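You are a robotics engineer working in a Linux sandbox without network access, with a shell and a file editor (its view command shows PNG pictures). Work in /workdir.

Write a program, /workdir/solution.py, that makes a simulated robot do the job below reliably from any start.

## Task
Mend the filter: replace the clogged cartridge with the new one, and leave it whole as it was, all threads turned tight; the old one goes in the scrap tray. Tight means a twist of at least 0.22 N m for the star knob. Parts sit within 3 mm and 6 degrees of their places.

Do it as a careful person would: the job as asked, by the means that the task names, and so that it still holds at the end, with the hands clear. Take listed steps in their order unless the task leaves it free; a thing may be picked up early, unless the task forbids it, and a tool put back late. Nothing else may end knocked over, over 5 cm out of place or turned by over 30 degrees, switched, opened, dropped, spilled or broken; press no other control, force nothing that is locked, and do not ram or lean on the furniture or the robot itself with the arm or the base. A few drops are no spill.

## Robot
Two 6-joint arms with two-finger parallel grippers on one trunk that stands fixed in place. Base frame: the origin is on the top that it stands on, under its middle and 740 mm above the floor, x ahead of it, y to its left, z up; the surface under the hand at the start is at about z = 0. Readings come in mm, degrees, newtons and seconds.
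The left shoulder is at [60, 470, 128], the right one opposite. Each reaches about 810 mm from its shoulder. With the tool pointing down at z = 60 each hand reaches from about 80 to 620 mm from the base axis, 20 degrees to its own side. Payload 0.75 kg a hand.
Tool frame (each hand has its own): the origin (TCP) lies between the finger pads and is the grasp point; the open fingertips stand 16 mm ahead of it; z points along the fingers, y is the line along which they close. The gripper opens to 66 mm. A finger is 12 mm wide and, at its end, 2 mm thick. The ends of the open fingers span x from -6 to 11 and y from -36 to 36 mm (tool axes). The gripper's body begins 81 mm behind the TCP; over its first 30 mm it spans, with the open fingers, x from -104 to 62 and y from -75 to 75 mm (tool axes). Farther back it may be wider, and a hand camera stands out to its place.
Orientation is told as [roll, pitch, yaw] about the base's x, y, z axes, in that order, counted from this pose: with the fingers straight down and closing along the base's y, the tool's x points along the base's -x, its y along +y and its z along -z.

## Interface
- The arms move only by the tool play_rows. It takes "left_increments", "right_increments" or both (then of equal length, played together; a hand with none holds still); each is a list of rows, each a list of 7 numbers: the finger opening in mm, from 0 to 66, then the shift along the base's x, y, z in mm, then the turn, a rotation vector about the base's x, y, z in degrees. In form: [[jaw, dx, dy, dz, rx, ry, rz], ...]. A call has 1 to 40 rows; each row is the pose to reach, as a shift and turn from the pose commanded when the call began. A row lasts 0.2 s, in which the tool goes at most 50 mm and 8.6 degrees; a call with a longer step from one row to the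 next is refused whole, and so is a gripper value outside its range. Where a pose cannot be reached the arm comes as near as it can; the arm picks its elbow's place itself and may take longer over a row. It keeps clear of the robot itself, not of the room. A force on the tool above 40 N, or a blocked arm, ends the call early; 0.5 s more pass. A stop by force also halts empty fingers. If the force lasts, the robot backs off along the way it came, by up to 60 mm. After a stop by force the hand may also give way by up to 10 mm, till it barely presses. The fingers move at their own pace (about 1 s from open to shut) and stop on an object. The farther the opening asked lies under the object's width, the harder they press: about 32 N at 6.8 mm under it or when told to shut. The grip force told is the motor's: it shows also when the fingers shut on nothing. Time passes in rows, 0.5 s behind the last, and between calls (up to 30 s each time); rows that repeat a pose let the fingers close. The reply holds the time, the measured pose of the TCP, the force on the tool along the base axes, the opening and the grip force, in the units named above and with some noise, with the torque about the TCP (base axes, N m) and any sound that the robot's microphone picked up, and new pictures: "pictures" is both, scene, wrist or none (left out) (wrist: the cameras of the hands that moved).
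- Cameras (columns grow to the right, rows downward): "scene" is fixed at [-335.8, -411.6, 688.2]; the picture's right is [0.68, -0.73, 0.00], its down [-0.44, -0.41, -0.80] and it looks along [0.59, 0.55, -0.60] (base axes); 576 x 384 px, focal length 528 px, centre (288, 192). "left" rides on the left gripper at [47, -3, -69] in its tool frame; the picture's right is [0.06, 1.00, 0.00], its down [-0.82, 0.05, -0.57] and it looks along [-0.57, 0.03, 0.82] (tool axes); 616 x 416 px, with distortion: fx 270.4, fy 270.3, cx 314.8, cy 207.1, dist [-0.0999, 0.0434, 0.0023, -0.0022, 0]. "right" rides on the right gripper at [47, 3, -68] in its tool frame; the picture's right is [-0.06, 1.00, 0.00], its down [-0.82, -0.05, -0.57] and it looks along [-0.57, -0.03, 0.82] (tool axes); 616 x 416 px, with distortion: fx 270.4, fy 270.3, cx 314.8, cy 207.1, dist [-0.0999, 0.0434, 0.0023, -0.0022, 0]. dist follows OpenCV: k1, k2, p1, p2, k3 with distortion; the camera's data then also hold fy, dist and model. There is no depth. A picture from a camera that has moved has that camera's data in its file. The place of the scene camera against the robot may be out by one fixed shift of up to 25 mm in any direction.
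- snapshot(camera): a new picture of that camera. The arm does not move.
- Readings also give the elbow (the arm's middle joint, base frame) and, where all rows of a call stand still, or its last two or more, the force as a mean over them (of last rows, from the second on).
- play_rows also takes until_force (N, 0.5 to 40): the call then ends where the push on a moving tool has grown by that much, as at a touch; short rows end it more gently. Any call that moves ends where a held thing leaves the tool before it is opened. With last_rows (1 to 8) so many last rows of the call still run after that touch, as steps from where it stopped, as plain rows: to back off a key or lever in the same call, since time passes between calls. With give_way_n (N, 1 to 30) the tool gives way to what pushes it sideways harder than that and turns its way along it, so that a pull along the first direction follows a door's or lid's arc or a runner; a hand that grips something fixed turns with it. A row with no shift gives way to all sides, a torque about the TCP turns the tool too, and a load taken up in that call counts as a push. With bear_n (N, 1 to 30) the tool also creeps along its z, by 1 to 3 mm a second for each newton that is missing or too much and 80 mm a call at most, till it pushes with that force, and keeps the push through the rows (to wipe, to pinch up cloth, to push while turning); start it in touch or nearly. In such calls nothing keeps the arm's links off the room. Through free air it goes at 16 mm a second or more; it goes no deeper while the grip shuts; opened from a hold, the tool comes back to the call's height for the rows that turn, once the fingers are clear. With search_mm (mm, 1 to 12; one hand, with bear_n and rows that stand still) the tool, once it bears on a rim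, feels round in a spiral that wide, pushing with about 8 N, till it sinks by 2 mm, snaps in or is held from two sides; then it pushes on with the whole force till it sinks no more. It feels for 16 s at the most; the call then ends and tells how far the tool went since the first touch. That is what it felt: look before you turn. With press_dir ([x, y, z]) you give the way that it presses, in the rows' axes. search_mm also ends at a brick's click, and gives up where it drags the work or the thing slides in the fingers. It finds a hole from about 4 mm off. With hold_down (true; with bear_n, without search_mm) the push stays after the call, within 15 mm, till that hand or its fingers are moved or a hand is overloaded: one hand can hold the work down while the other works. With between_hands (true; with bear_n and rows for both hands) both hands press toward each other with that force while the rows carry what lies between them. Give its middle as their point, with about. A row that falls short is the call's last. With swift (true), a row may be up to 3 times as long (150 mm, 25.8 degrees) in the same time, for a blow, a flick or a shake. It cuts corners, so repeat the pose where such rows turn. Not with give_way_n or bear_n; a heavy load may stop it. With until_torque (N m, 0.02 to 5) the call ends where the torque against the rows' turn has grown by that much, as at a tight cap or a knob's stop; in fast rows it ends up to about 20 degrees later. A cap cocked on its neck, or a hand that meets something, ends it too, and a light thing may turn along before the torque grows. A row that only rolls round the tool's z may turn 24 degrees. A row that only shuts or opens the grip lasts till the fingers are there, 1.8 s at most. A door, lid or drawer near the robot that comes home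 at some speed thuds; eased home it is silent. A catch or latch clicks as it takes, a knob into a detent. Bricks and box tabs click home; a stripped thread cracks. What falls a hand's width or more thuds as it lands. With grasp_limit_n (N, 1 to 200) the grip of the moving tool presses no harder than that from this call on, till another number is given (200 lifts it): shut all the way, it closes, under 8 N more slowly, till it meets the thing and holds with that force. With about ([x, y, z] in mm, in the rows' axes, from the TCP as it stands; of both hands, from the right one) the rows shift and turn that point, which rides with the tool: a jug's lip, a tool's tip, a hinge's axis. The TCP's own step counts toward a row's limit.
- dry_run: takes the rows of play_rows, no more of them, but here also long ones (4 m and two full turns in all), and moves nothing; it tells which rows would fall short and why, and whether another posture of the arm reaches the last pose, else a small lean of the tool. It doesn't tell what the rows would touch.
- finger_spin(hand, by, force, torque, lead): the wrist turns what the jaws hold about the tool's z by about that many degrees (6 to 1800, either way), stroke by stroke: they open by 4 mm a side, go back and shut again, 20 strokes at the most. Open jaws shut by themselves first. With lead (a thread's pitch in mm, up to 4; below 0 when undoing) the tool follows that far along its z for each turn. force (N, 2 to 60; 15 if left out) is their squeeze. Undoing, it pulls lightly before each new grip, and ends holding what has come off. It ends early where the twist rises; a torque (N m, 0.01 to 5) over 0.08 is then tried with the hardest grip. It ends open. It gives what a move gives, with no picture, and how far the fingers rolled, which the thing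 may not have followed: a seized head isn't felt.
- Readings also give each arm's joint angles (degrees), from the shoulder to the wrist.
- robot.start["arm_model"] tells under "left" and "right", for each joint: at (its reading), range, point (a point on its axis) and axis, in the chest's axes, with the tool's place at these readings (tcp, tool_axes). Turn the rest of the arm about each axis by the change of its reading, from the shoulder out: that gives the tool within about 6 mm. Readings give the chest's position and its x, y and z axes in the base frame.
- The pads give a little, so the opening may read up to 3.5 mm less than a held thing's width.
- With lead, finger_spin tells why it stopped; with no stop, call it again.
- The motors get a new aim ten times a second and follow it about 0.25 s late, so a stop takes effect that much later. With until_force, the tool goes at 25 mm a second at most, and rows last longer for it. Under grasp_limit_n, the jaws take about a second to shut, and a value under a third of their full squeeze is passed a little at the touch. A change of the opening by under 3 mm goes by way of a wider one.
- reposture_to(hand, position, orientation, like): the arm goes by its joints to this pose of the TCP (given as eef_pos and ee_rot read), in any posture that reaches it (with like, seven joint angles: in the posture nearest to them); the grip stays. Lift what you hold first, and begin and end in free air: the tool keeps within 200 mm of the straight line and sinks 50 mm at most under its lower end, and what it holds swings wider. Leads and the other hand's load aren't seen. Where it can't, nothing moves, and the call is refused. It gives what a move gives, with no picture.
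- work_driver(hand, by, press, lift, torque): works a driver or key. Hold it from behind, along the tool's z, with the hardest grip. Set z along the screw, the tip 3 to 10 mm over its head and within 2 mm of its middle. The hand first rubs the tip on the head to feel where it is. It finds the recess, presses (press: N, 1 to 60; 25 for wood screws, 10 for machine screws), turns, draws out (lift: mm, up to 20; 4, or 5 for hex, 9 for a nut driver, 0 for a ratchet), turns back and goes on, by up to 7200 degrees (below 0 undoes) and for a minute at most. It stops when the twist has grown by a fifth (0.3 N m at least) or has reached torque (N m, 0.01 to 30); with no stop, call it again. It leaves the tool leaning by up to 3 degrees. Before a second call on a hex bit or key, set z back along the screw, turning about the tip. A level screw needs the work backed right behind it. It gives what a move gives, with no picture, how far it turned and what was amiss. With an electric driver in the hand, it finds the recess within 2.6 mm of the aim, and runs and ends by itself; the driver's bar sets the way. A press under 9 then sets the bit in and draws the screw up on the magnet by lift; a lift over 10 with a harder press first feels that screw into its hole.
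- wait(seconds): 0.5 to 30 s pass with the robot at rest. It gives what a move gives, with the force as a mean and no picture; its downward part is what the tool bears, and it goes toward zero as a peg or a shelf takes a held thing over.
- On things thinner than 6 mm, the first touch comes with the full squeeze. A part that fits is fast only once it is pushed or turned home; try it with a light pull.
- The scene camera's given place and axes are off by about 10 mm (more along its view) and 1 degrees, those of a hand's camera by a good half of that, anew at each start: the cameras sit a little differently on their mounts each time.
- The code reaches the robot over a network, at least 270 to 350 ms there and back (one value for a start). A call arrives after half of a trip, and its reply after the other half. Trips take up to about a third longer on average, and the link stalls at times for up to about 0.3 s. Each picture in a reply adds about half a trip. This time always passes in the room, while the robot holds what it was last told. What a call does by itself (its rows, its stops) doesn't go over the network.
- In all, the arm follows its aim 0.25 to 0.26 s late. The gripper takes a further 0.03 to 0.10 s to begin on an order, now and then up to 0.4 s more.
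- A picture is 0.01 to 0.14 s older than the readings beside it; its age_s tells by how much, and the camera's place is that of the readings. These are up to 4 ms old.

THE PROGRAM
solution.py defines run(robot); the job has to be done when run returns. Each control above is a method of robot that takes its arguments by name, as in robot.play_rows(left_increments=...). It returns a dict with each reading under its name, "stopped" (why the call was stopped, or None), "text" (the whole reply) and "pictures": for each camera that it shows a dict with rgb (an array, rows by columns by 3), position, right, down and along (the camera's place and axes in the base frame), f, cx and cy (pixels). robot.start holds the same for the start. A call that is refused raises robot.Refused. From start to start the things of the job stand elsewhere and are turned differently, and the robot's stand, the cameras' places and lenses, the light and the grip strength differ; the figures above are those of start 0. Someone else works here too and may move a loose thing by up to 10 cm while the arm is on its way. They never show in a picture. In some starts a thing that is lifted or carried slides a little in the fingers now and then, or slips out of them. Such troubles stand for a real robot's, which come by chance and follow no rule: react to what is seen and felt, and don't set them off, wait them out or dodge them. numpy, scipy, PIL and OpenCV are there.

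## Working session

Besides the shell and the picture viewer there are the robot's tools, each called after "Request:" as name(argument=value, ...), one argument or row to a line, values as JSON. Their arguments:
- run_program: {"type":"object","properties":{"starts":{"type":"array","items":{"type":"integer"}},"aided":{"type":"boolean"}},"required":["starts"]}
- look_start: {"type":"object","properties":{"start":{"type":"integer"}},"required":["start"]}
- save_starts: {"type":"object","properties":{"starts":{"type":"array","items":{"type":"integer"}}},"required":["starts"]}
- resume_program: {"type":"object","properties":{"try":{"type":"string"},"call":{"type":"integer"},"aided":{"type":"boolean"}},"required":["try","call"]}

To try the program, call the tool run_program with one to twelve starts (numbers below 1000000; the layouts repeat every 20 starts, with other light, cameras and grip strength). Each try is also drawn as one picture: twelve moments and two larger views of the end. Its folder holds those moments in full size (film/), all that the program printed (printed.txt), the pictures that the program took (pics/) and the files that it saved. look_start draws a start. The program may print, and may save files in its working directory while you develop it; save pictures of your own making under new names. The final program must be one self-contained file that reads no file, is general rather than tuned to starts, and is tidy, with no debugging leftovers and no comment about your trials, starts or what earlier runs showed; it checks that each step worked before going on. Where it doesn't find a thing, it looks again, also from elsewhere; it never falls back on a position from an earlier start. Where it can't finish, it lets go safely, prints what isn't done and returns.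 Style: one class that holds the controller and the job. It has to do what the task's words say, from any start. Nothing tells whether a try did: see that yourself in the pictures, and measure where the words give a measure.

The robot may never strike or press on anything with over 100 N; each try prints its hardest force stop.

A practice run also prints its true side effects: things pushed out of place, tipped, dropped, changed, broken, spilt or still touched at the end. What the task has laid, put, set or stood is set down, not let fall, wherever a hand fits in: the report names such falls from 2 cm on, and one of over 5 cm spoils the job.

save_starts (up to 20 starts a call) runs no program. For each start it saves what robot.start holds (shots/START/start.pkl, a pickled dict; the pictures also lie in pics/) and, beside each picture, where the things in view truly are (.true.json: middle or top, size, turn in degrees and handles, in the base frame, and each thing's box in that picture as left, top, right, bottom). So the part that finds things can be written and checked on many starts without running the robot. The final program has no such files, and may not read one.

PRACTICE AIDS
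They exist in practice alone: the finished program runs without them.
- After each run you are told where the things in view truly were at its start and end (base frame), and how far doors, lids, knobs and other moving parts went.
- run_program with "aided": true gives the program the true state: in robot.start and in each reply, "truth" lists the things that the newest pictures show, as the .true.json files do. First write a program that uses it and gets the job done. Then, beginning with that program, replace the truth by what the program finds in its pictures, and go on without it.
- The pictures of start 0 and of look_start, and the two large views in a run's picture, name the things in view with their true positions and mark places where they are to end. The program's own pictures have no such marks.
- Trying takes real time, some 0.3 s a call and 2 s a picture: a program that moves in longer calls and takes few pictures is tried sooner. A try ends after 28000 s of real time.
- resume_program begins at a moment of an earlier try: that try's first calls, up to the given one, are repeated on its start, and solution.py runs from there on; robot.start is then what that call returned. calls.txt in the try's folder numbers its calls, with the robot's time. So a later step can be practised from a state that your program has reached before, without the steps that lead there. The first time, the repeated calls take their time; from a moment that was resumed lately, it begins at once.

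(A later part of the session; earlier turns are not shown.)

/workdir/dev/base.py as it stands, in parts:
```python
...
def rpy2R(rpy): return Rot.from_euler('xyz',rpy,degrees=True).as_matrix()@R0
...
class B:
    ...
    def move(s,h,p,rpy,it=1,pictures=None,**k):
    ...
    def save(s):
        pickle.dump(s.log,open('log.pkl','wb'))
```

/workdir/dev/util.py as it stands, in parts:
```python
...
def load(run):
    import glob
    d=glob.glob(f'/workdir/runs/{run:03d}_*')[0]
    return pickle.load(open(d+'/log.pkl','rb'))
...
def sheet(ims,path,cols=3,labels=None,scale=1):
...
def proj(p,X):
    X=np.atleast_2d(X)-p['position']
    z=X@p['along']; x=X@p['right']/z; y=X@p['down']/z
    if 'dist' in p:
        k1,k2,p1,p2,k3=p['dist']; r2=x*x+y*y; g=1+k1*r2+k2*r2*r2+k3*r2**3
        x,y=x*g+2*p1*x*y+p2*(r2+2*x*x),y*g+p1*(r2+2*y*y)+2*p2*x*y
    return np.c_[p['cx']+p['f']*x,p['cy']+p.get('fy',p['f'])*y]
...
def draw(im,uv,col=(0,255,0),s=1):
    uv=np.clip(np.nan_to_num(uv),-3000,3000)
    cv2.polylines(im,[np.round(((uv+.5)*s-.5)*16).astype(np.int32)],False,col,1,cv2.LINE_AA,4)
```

View /tmp/a.png

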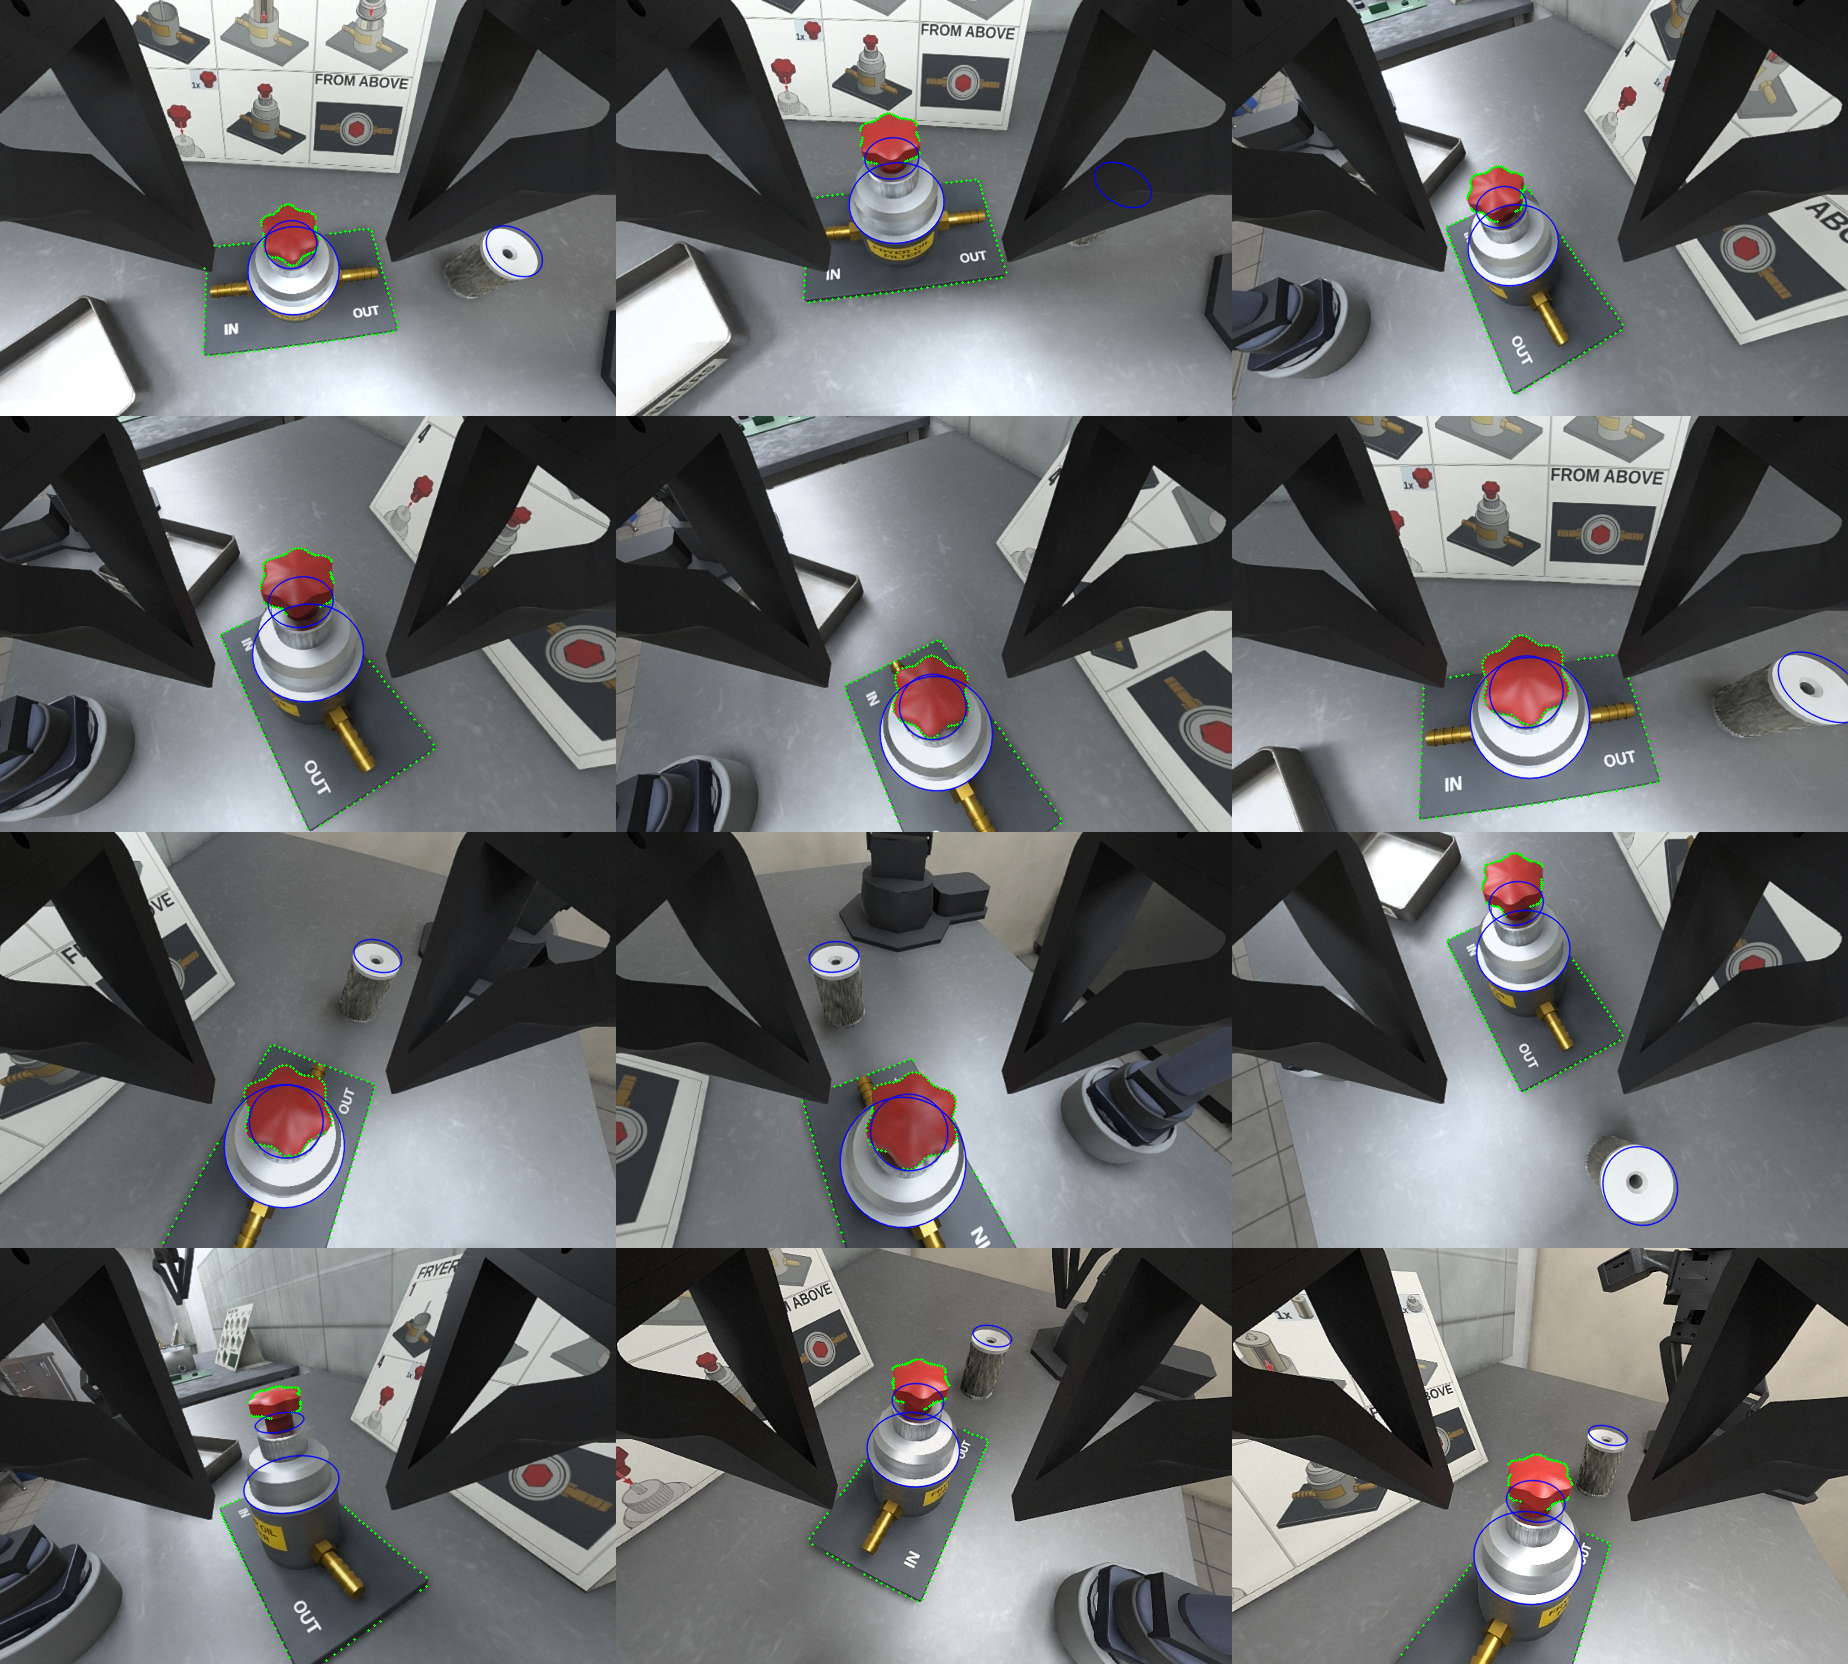

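```bash
cd /workdir/dev; python3 -c "
from util import *
from base import *
ims=[];lab=[]
for h in ('left','right'):
  for s in range(20):
    d=pickle.load(open(f'../shots/{s}/start.pkl','rb'));p=d['pictures'][h]
    R=rpy2R(d[h+'_ee_rot']);t=np.array(d[h+'_eef_pos'])
    print(h,s,R.T@(p['position']-t),R.T@p['right']*100,R.T@p['along']*100,p['f'],p['fy'],p['cx'],p['cy'],p['dist']*100)
    im=cv2.resize(p['rgb'],None,fx=2,fy=2,interpolation=cv2.INTER_CUBIC)
    im=(255*(im/255.)**.6).astype(np.uint8)
    for y in(-33,33): draw(im,proj(p,t+np.array([[-6,y,16],[6,y,16],[11,y,16]])@R.T),s=2)
    ims.append(im[240:440,360:900]);lab.append((h,s))
sheet(ims[:12]+ims[20:32],'/tmp/a.png',3,lab[:12]+lab[20:32])
ims=[pickle.load(open(f'../shots/{s}/start.pkl','rb'))['pictures']['right']['rgb'][::-1,::-1] for s in range(20)]
sheet(ims,'/tmp/b.png',4,list(range(20)),scale=.7)
"
```

```text
left 0 [ 46.27  -1.65 -69.41] [ 6.01 99.82  0.06] [-57.25   3.41  81.92] 270.4 270.3 314.8 207.1 [-9.99  4.34  0.23 -0.22  0.  ]
left 1 [ 47.57  -3.99 -69.93] [ 6.01 99.82  0.05] [-57.5    3.42  81.75] 270.4 270.3 314.8 207.1 [-9.99  4.34  0.23 -0.22  0.  ]
left 2 [ 46.37  -2.07 -69.51] [ 6.   99.82 -0.01] [-57.51   3.48  81.74] 270.4 270.3 314.8 207.1 [-9.99  4.34  0.23 -0.22  0.  ]
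left 3 [ 46.29  -2.27 -69.34] [ 5.95 99.82  0.03] [-57.39   3.4   81.82] 270.4 270.3 314.8 207.1 [-9.99  4.34  0.23 -0.22  0.  ]
left 4 [ 48.03  -2.7  -69.33] [ 5.93 99.82 -0.03] [-57.46   3.43  81.78] 270.4 270.3 314.8 207.1 [-9.99  4.34  0.23 -0.22  0.  ]
left 5 [ 48.27  -2.46 -69.64] [ 5.98 99.83 -0.09] [-57.37   3.52  81.82] 270.4 270.3 314.8 207.1 [-9.99  4.34  0.23 -0.22  0.  ]
left 6 [ 47.16  -3.78 -69.13] [ 6.23 99.81  0.04] [-57.42   3.56  81.8 ] 270.4 270.3 314.8 207.1 [-9.99  4.34  0.23 -0.22  0.  ]
left 7 [ 48.07  -3.12 -69.23] [ 6.02 99.82 -0.05] [-57.32   3.48  81.87] 270.4 270.3 314.8 207.1 [-9.99  4.34  0.23 -0.22  0.  ]
left 8 [ 46.35  -1.59 -69.58] [ 5.9  99.83  0.08] [-57.27   3.32  81.91] 270.4 270.3 314.8 207.1 [-9.99  4.34  0.23 -0.22  0.  ]
left 9 [ 47.47  -3.61 -69.62] [ 5.7  99.84 -0.  ] [-57.53   3.29  81.73] 270.4 270.3 314.8 207.1 [-9.99  4.34  0.23 -0.22  0.  ]
left 10 [ 47.78  -3.56 -69.25] [ 5.78 99.84 -0.1 ] [-57.42   3.4   81.81] 270.4 270.3 314.8 207.1 [-9.99  4.34  0.23 -0.22  0.  ]
left 11 [ 45.8   -2.91 -69.64] [ 5.89 99.83 -0.01] [-57.38   3.39  81.82] 270.4 270.3 314.8 207.1 [-9.99  4.34  0.23 -0.22  0.  ]
left 12 [ 46.42  -3.33 -69.66] [ 5.94 99.83  0.13] [-57.56   3.32  81.72] 270.4 270.3 314.8 207.1 [-9.99  4.34  0.23 -0.22  0.  ]
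left 13 [ 46.46  -3.67 -69.74] [ 6.13 99.82 -0.08] [-57.38   3.61  81.82] 270.4 270.3 314.8 207.1 [-9.99  4.34  0.23 -0.22  0.  ]
left 14 [ 48.46  -2.92 -69.71] [ 5.95 99.82  0.09] [-57.37   3.35  81.83] 270.4 270.3 314.8 207.1 [-9.99  4.34  0.23 -0.22  0.  ]
left 15 [ 47.99  -3.3  -69.24] [ 6.18 99.81  0.15] [-57.56   3.45  81.71] 270.4 270.3 314.8 207.1 [-9.99  4.34  0.23 -0.22  0.  ]
left 16 [ 47.    -1.39 -69.52] [ 5.98 99.83  0.07] [-57.4    3.38  81.81] 270.4 270.3 314.8 207.1 [-9.99  4.34  0.23 -0.22  0.  ]
left 17 [ 47.48  -3.87 -69.65] [ 6.02 99.82  0.02] [-57.49   3.46  81.75] 270.4 270.3 314.8 207.1 [-9.99  4.34  0.23 -0.22  0.  ]
left 18 [ 47.2   -1.69 -69.42] [ 5.99 99.82  0.06] [-57.24   3.39  81.92] 270.4 270.3 314.8 207.1 [-9.99  4.34  0.23 -0.22  0.  ]
left 19 [ 47.98  -2.51 -69.7 ] [ 5.87 99.83  0.03] [-57.41   3.35  81.81] 270.4 270.3 314.8 207.1 [-9.99  4.34  0.23 -0.22  0.  ]
right 0 [ 48.06   2.83 -68.11] [-6.02 99.82 -0.07] [-57.28  -3.4   81.9 ] 270.4 270.3 314.8 207.1 [-9.99  4.34  0.23 -0.22  0.  ]
right 1 [ 45.97   3.15 -67.63] [-6.05 99.81  0.06] [-57.53  -3.53  81.71] 270.4 270.3 314.8 207.1 [-9.99  4.34  0.23 -0.22  0.  ]
right 2 [ 47.8    2.83 -68.04] [-5.92 99.83 -0.04] [-57.44  -3.38  81.79] 270.4 270.3 314.8 207.1 [-9.99  4.34  0.23 -0.22  0.  ]
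right 3 [ 47.64   3.13 -68.29] [-5.93 99.83  0.09] [-57.3   -3.48  81.88] 270.4 270.3 314.8 207.1 [-9.99  4.34  0.23 -0.22  0.  ]
right 4 [ 44.78   1.99 -64.94] [-5.95 99.82  0.08] [-57.43  -3.49  81.78] 270.4 270.3 314.8 207.1 [-9.99  4.34  0.23 -0.22  0.  ]
right 5 [ 46.77   1.95 -68.1 ] [-5.89 99.84 -0.01] [-57.38  -3.38  81.84] 270.4 270.3 314.8 207.1 [-9.99  4.34  0.23 -0.22  0.  ]
right 6 [ 47.1    3.95 -68.06] [-5.76 99.84  0.11] [-57.45  -3.41  81.77] 270.4 270.3 314.8 207.1 [-9.99  4.34  0.23 -0.22  0.  ]
right 7 [ 46.56   2.43 -68.2 ] [-6.06 99.81  0.07] [-57.33  -3.54  81.86] 270.4 270.3 314.8 207.1 [-9.99  4.34  0.23 -0.22  0.  ]
right 8 [ 48.     2.71 -68.24] [-6.01 99.82  0.12] [-57.34  -3.55  81.84] 270.4 270.3 314.8 207.1 [-9.99  4.34  0.23 -0.22  0.  ]
right 9 [ 46.18   2.99 -68.02] [-6.19 99.81 -0.08] [-57.36  -3.49  81.84] 270.4 270.3 314.8 207.1 [-9.99  4.34  0.23 -0.22  0.  ]
right 10 [ 46.28   2.52 -68.23] [-6.14 99.8  -0.14] [-57.48  -3.43  81.75] 270.4 270.3 314.8 207.1 [-9.99  4.34  0.23 -0.22  0.  ]
right 11 [ 47.75   3.7  -67.93] [-6.05 99.82 -0.12] [-57.4   -3.38  81.82] 270.4 270.3 314.8 207.1 [-9.99  4.34  0.23 -0.22  0.  ]
right 12 [ 46.96   3.9  -67.94] [-5.92 99.82  0.04] [-57.44  -3.44  81.79] 270.4 270.3 314.8 207.1 [-9.99  4.34  0.23 -0.22  0.  ]
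right 13 [ 46.69   3.73 -68.26] [-5.9  99.82 -0.11] [-57.33  -3.3   81.87] 270.4 270.3 314.8 207.1 [-9.99  4.34  0.23 -0.22  0.  ]
right 14 [ 46.12   1.94 -68.02] [-6.01 99.82  0.07] [-57.4   -3.51  81.82] 270.4 270.3 314.8 207.1 [-9.99  4.34  0.23 -0.22  0.  ]
right 15 [ 45.68   2.71 -67.55] [-5.76 99.83  0.1 ] [-57.66  -3.41  81.64] 270.4 270.3 314.8 207.1 [-9.99  4.34  0.23 -0.22  0.  ]
right 16 [ 47.68   2.31 -68.12] [-5.86 99.83  0.01] [-57.42  -3.38  81.81] 270.4 270.3 314.8 207.1 [-9.99  4.34  0.23 -0.22  0.  ]
right 17 [ 46.16   2.99 -68.03] [-5.97 99.82  0.  ] [-57.38  -3.43  81.83] 270.4 270.3 314.8 207.1 [-9.99  4.34  0.23 -0.22  0.  ]
right 18 [ 47.76   2.22 -68.  ] [-5.91 99.83  0.02] [-57.28  -3.41  81.91] 270.4 270.3 314.8 207.1 [-9.99  4.34  0.23 -0.22  0.  ]
right 19 [ 46.78   2.29 -68.23] [-6.03 99.82  0.11] [-57.45  -3.55  81.77] 270.4 270.3 314.8 207.1 [-9.99  4.34  0.23 -0.22  0.  ]
```

View /tmp/a.png

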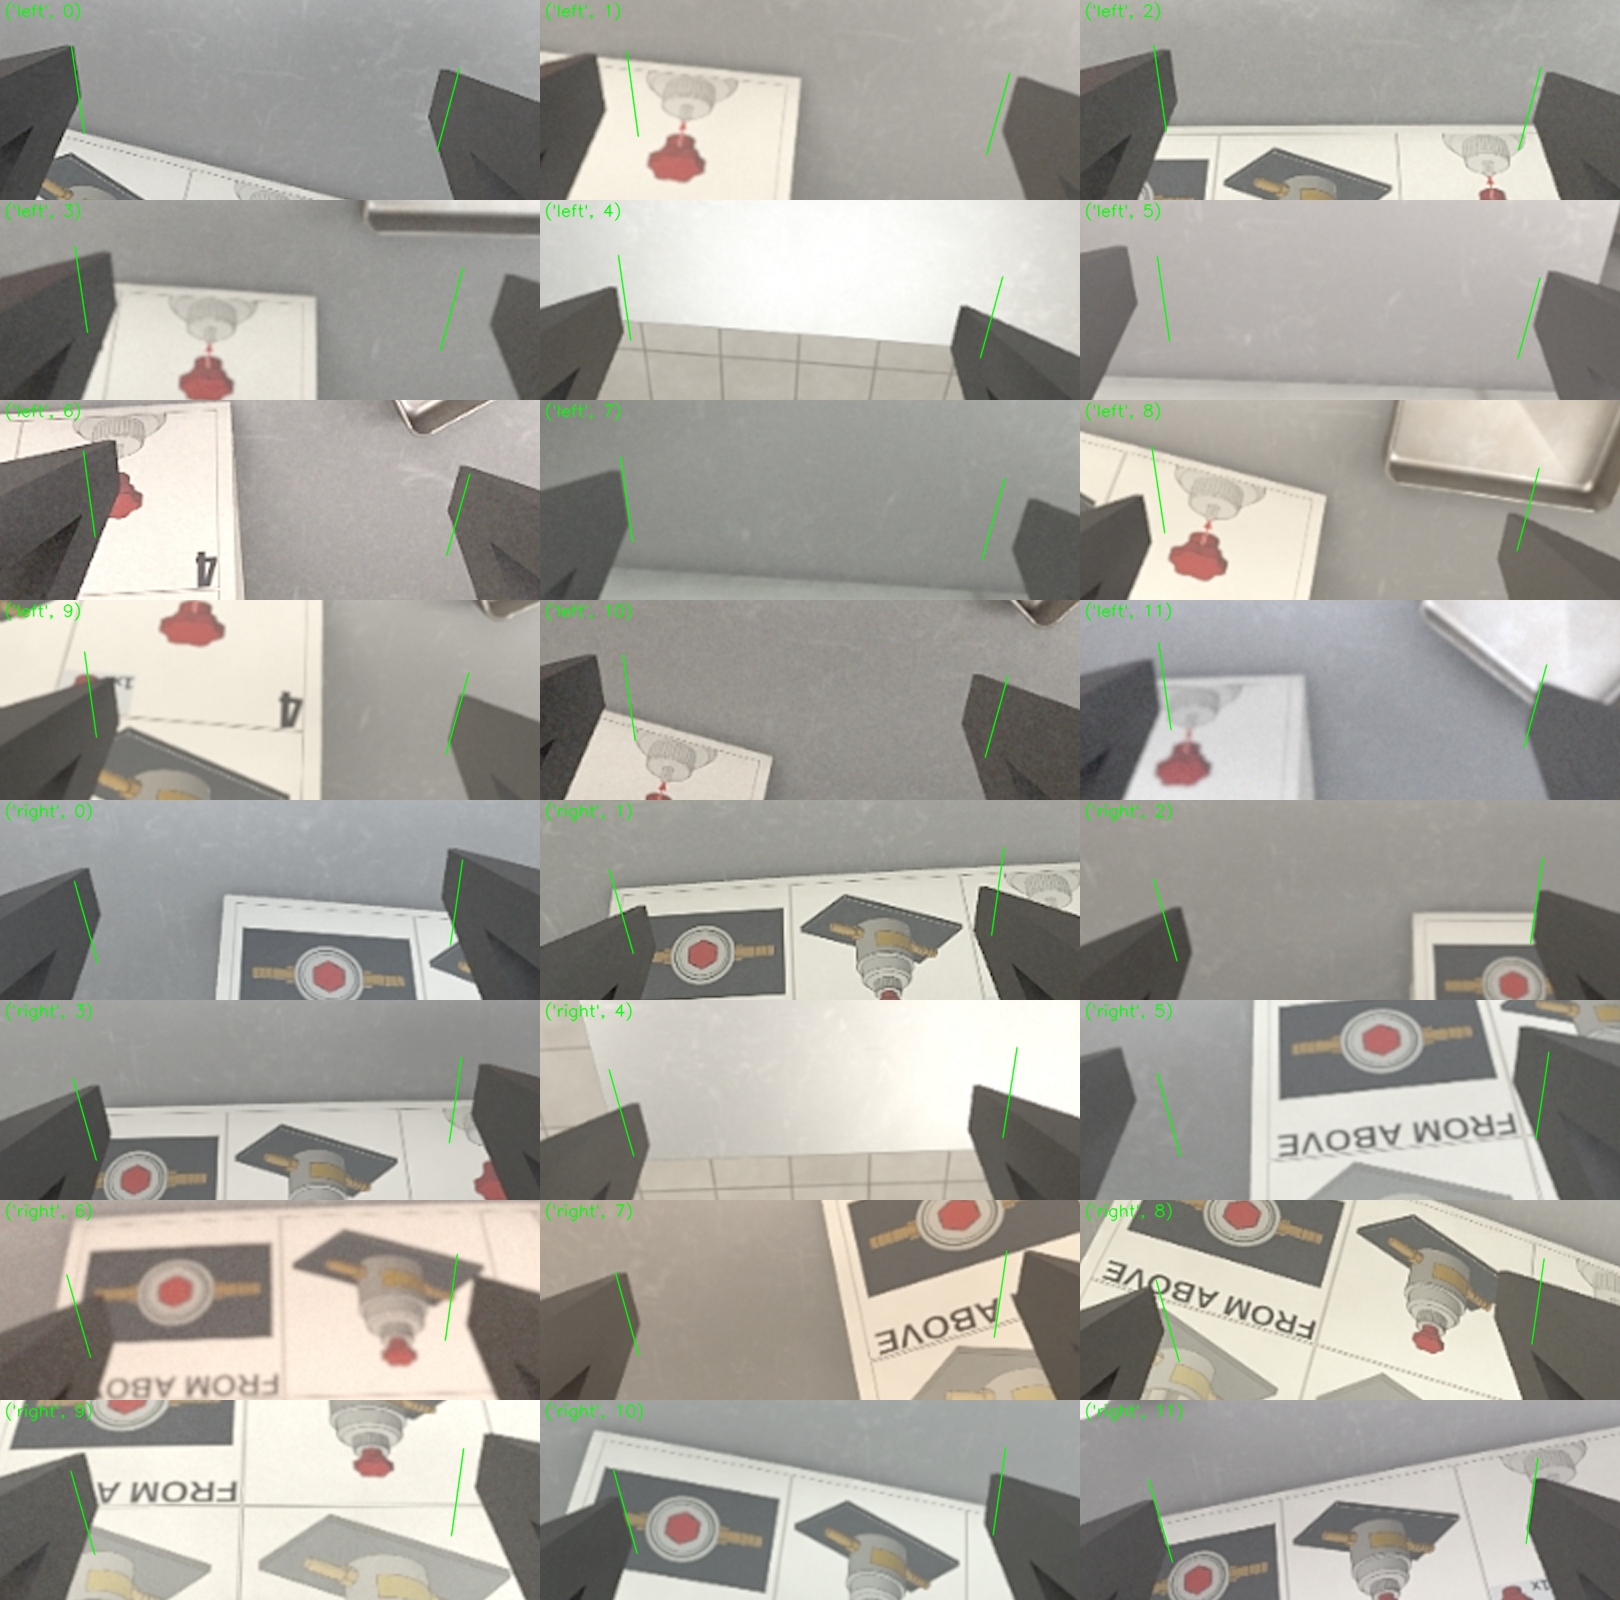

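View /tmp/b.png

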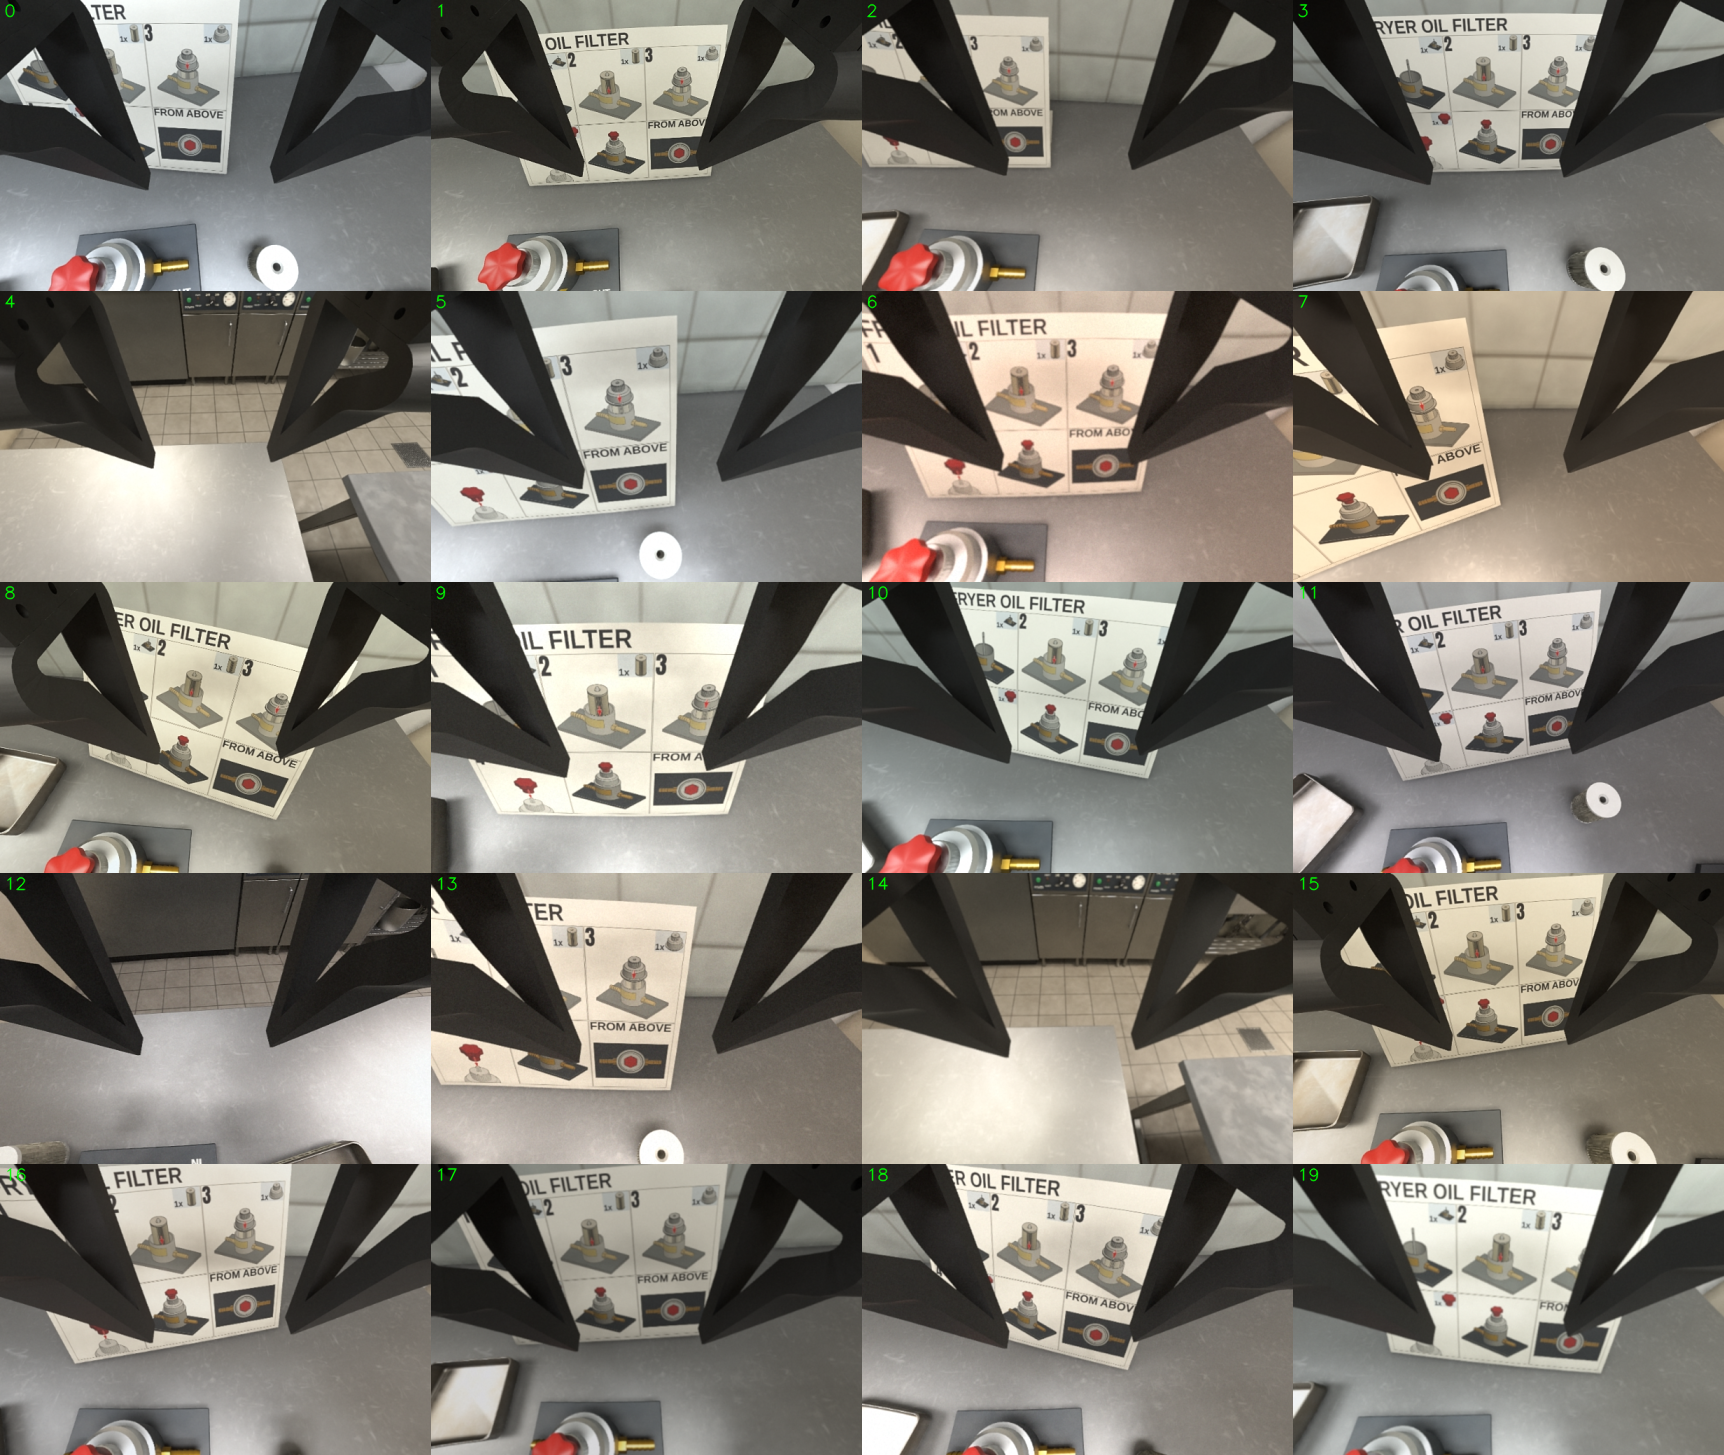

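```bash
cd /workdir/dev; python3 -c "
from util import *
im=pickle.load(open('../shots/4/start.pkl','rb'))['pictures']['left']['rgb']
im2=pickle.load(open('../shots/15/start.pkl','rb'))['pictures']['right']['rgb']
im=cv2.resize(im2,None,fx=3,fy=3,interpolation=cv2.INTER_CUBIC);im=(255*(im/255.)**.5).astype(np.uint8)
for x in range(0,616,50): cv2.line(im,(3*x,0),(3*x,1248),(0,255,255),1);cv2.putText(im,str(x),(3*x+2,380),0,.6,(255,0,0),2)
for y in range(0,416,50): cv2.line(im,(0,3*y),(1848,3*y),(0,255,255),1);cv2.putText(im,str(y),(930,3*y-3),0,.6,(255,0,0),2)
Image.fromarray(im[350:]).save('/tmp/a.png')
"
cat > e2.py <<'EOF'
def run(robot):
    b=B(robot)
    T={t['name']:t for t in robot.start['truth']}
    c=np.array(T['star knob']['centre'][:2])
    rng=np.random.default_rng(int(robot.start['left_eef_pos'][0]*10))
    try:
        for h,sg in(('left',1),('right',-1)):
            b.move(h,[260,sg*400,300],[0,0,0])
        for h,sg in(('left',1),('right',-1)):
            sh=np.array([60,470*sg]); d=c-sh; D=np.linalg.norm(d); u=d/D; t=np.array([-u[1],u[0]]); az=np.degrees(np.arctan2(u[1],u[0]))
            pf=-np.clip((D-470)*.4,0,40)
            for back,side,z,pitch,yaw,jaw in [(90,0,260,pf/2,0,66),(30,0,240,pf,0,66),(max(0,D-490),0,225,0,60,66),(max(0,D-490),0,225,0,-60,66),(max(0,D-490),0,225,0,0,50),(100,0,190,-10,0,66),(150,0,150,-25,0,66),(220,0,110,-25,0,66),(170,-70,150,-5,25,66),(150,80,200,0,-30,66),(180,0,260,10,0,66),(60,0,290,-20,0,30)]:
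                p=c-back*u+side*t
                b.jaw[h]=jaw
                o=b.move(h,[*p,max(z,140)],[0,pitch,az+yaw],hold=3,pictures='wrist')
            b.jaw[h]=10
            b.move(h,[260,sg*400,300],[0,0,0],pictures='wrist')
    finally:
        b.save()
EOF
cat base.py e2.py > ../solution.py
```

```text
(no output)
```

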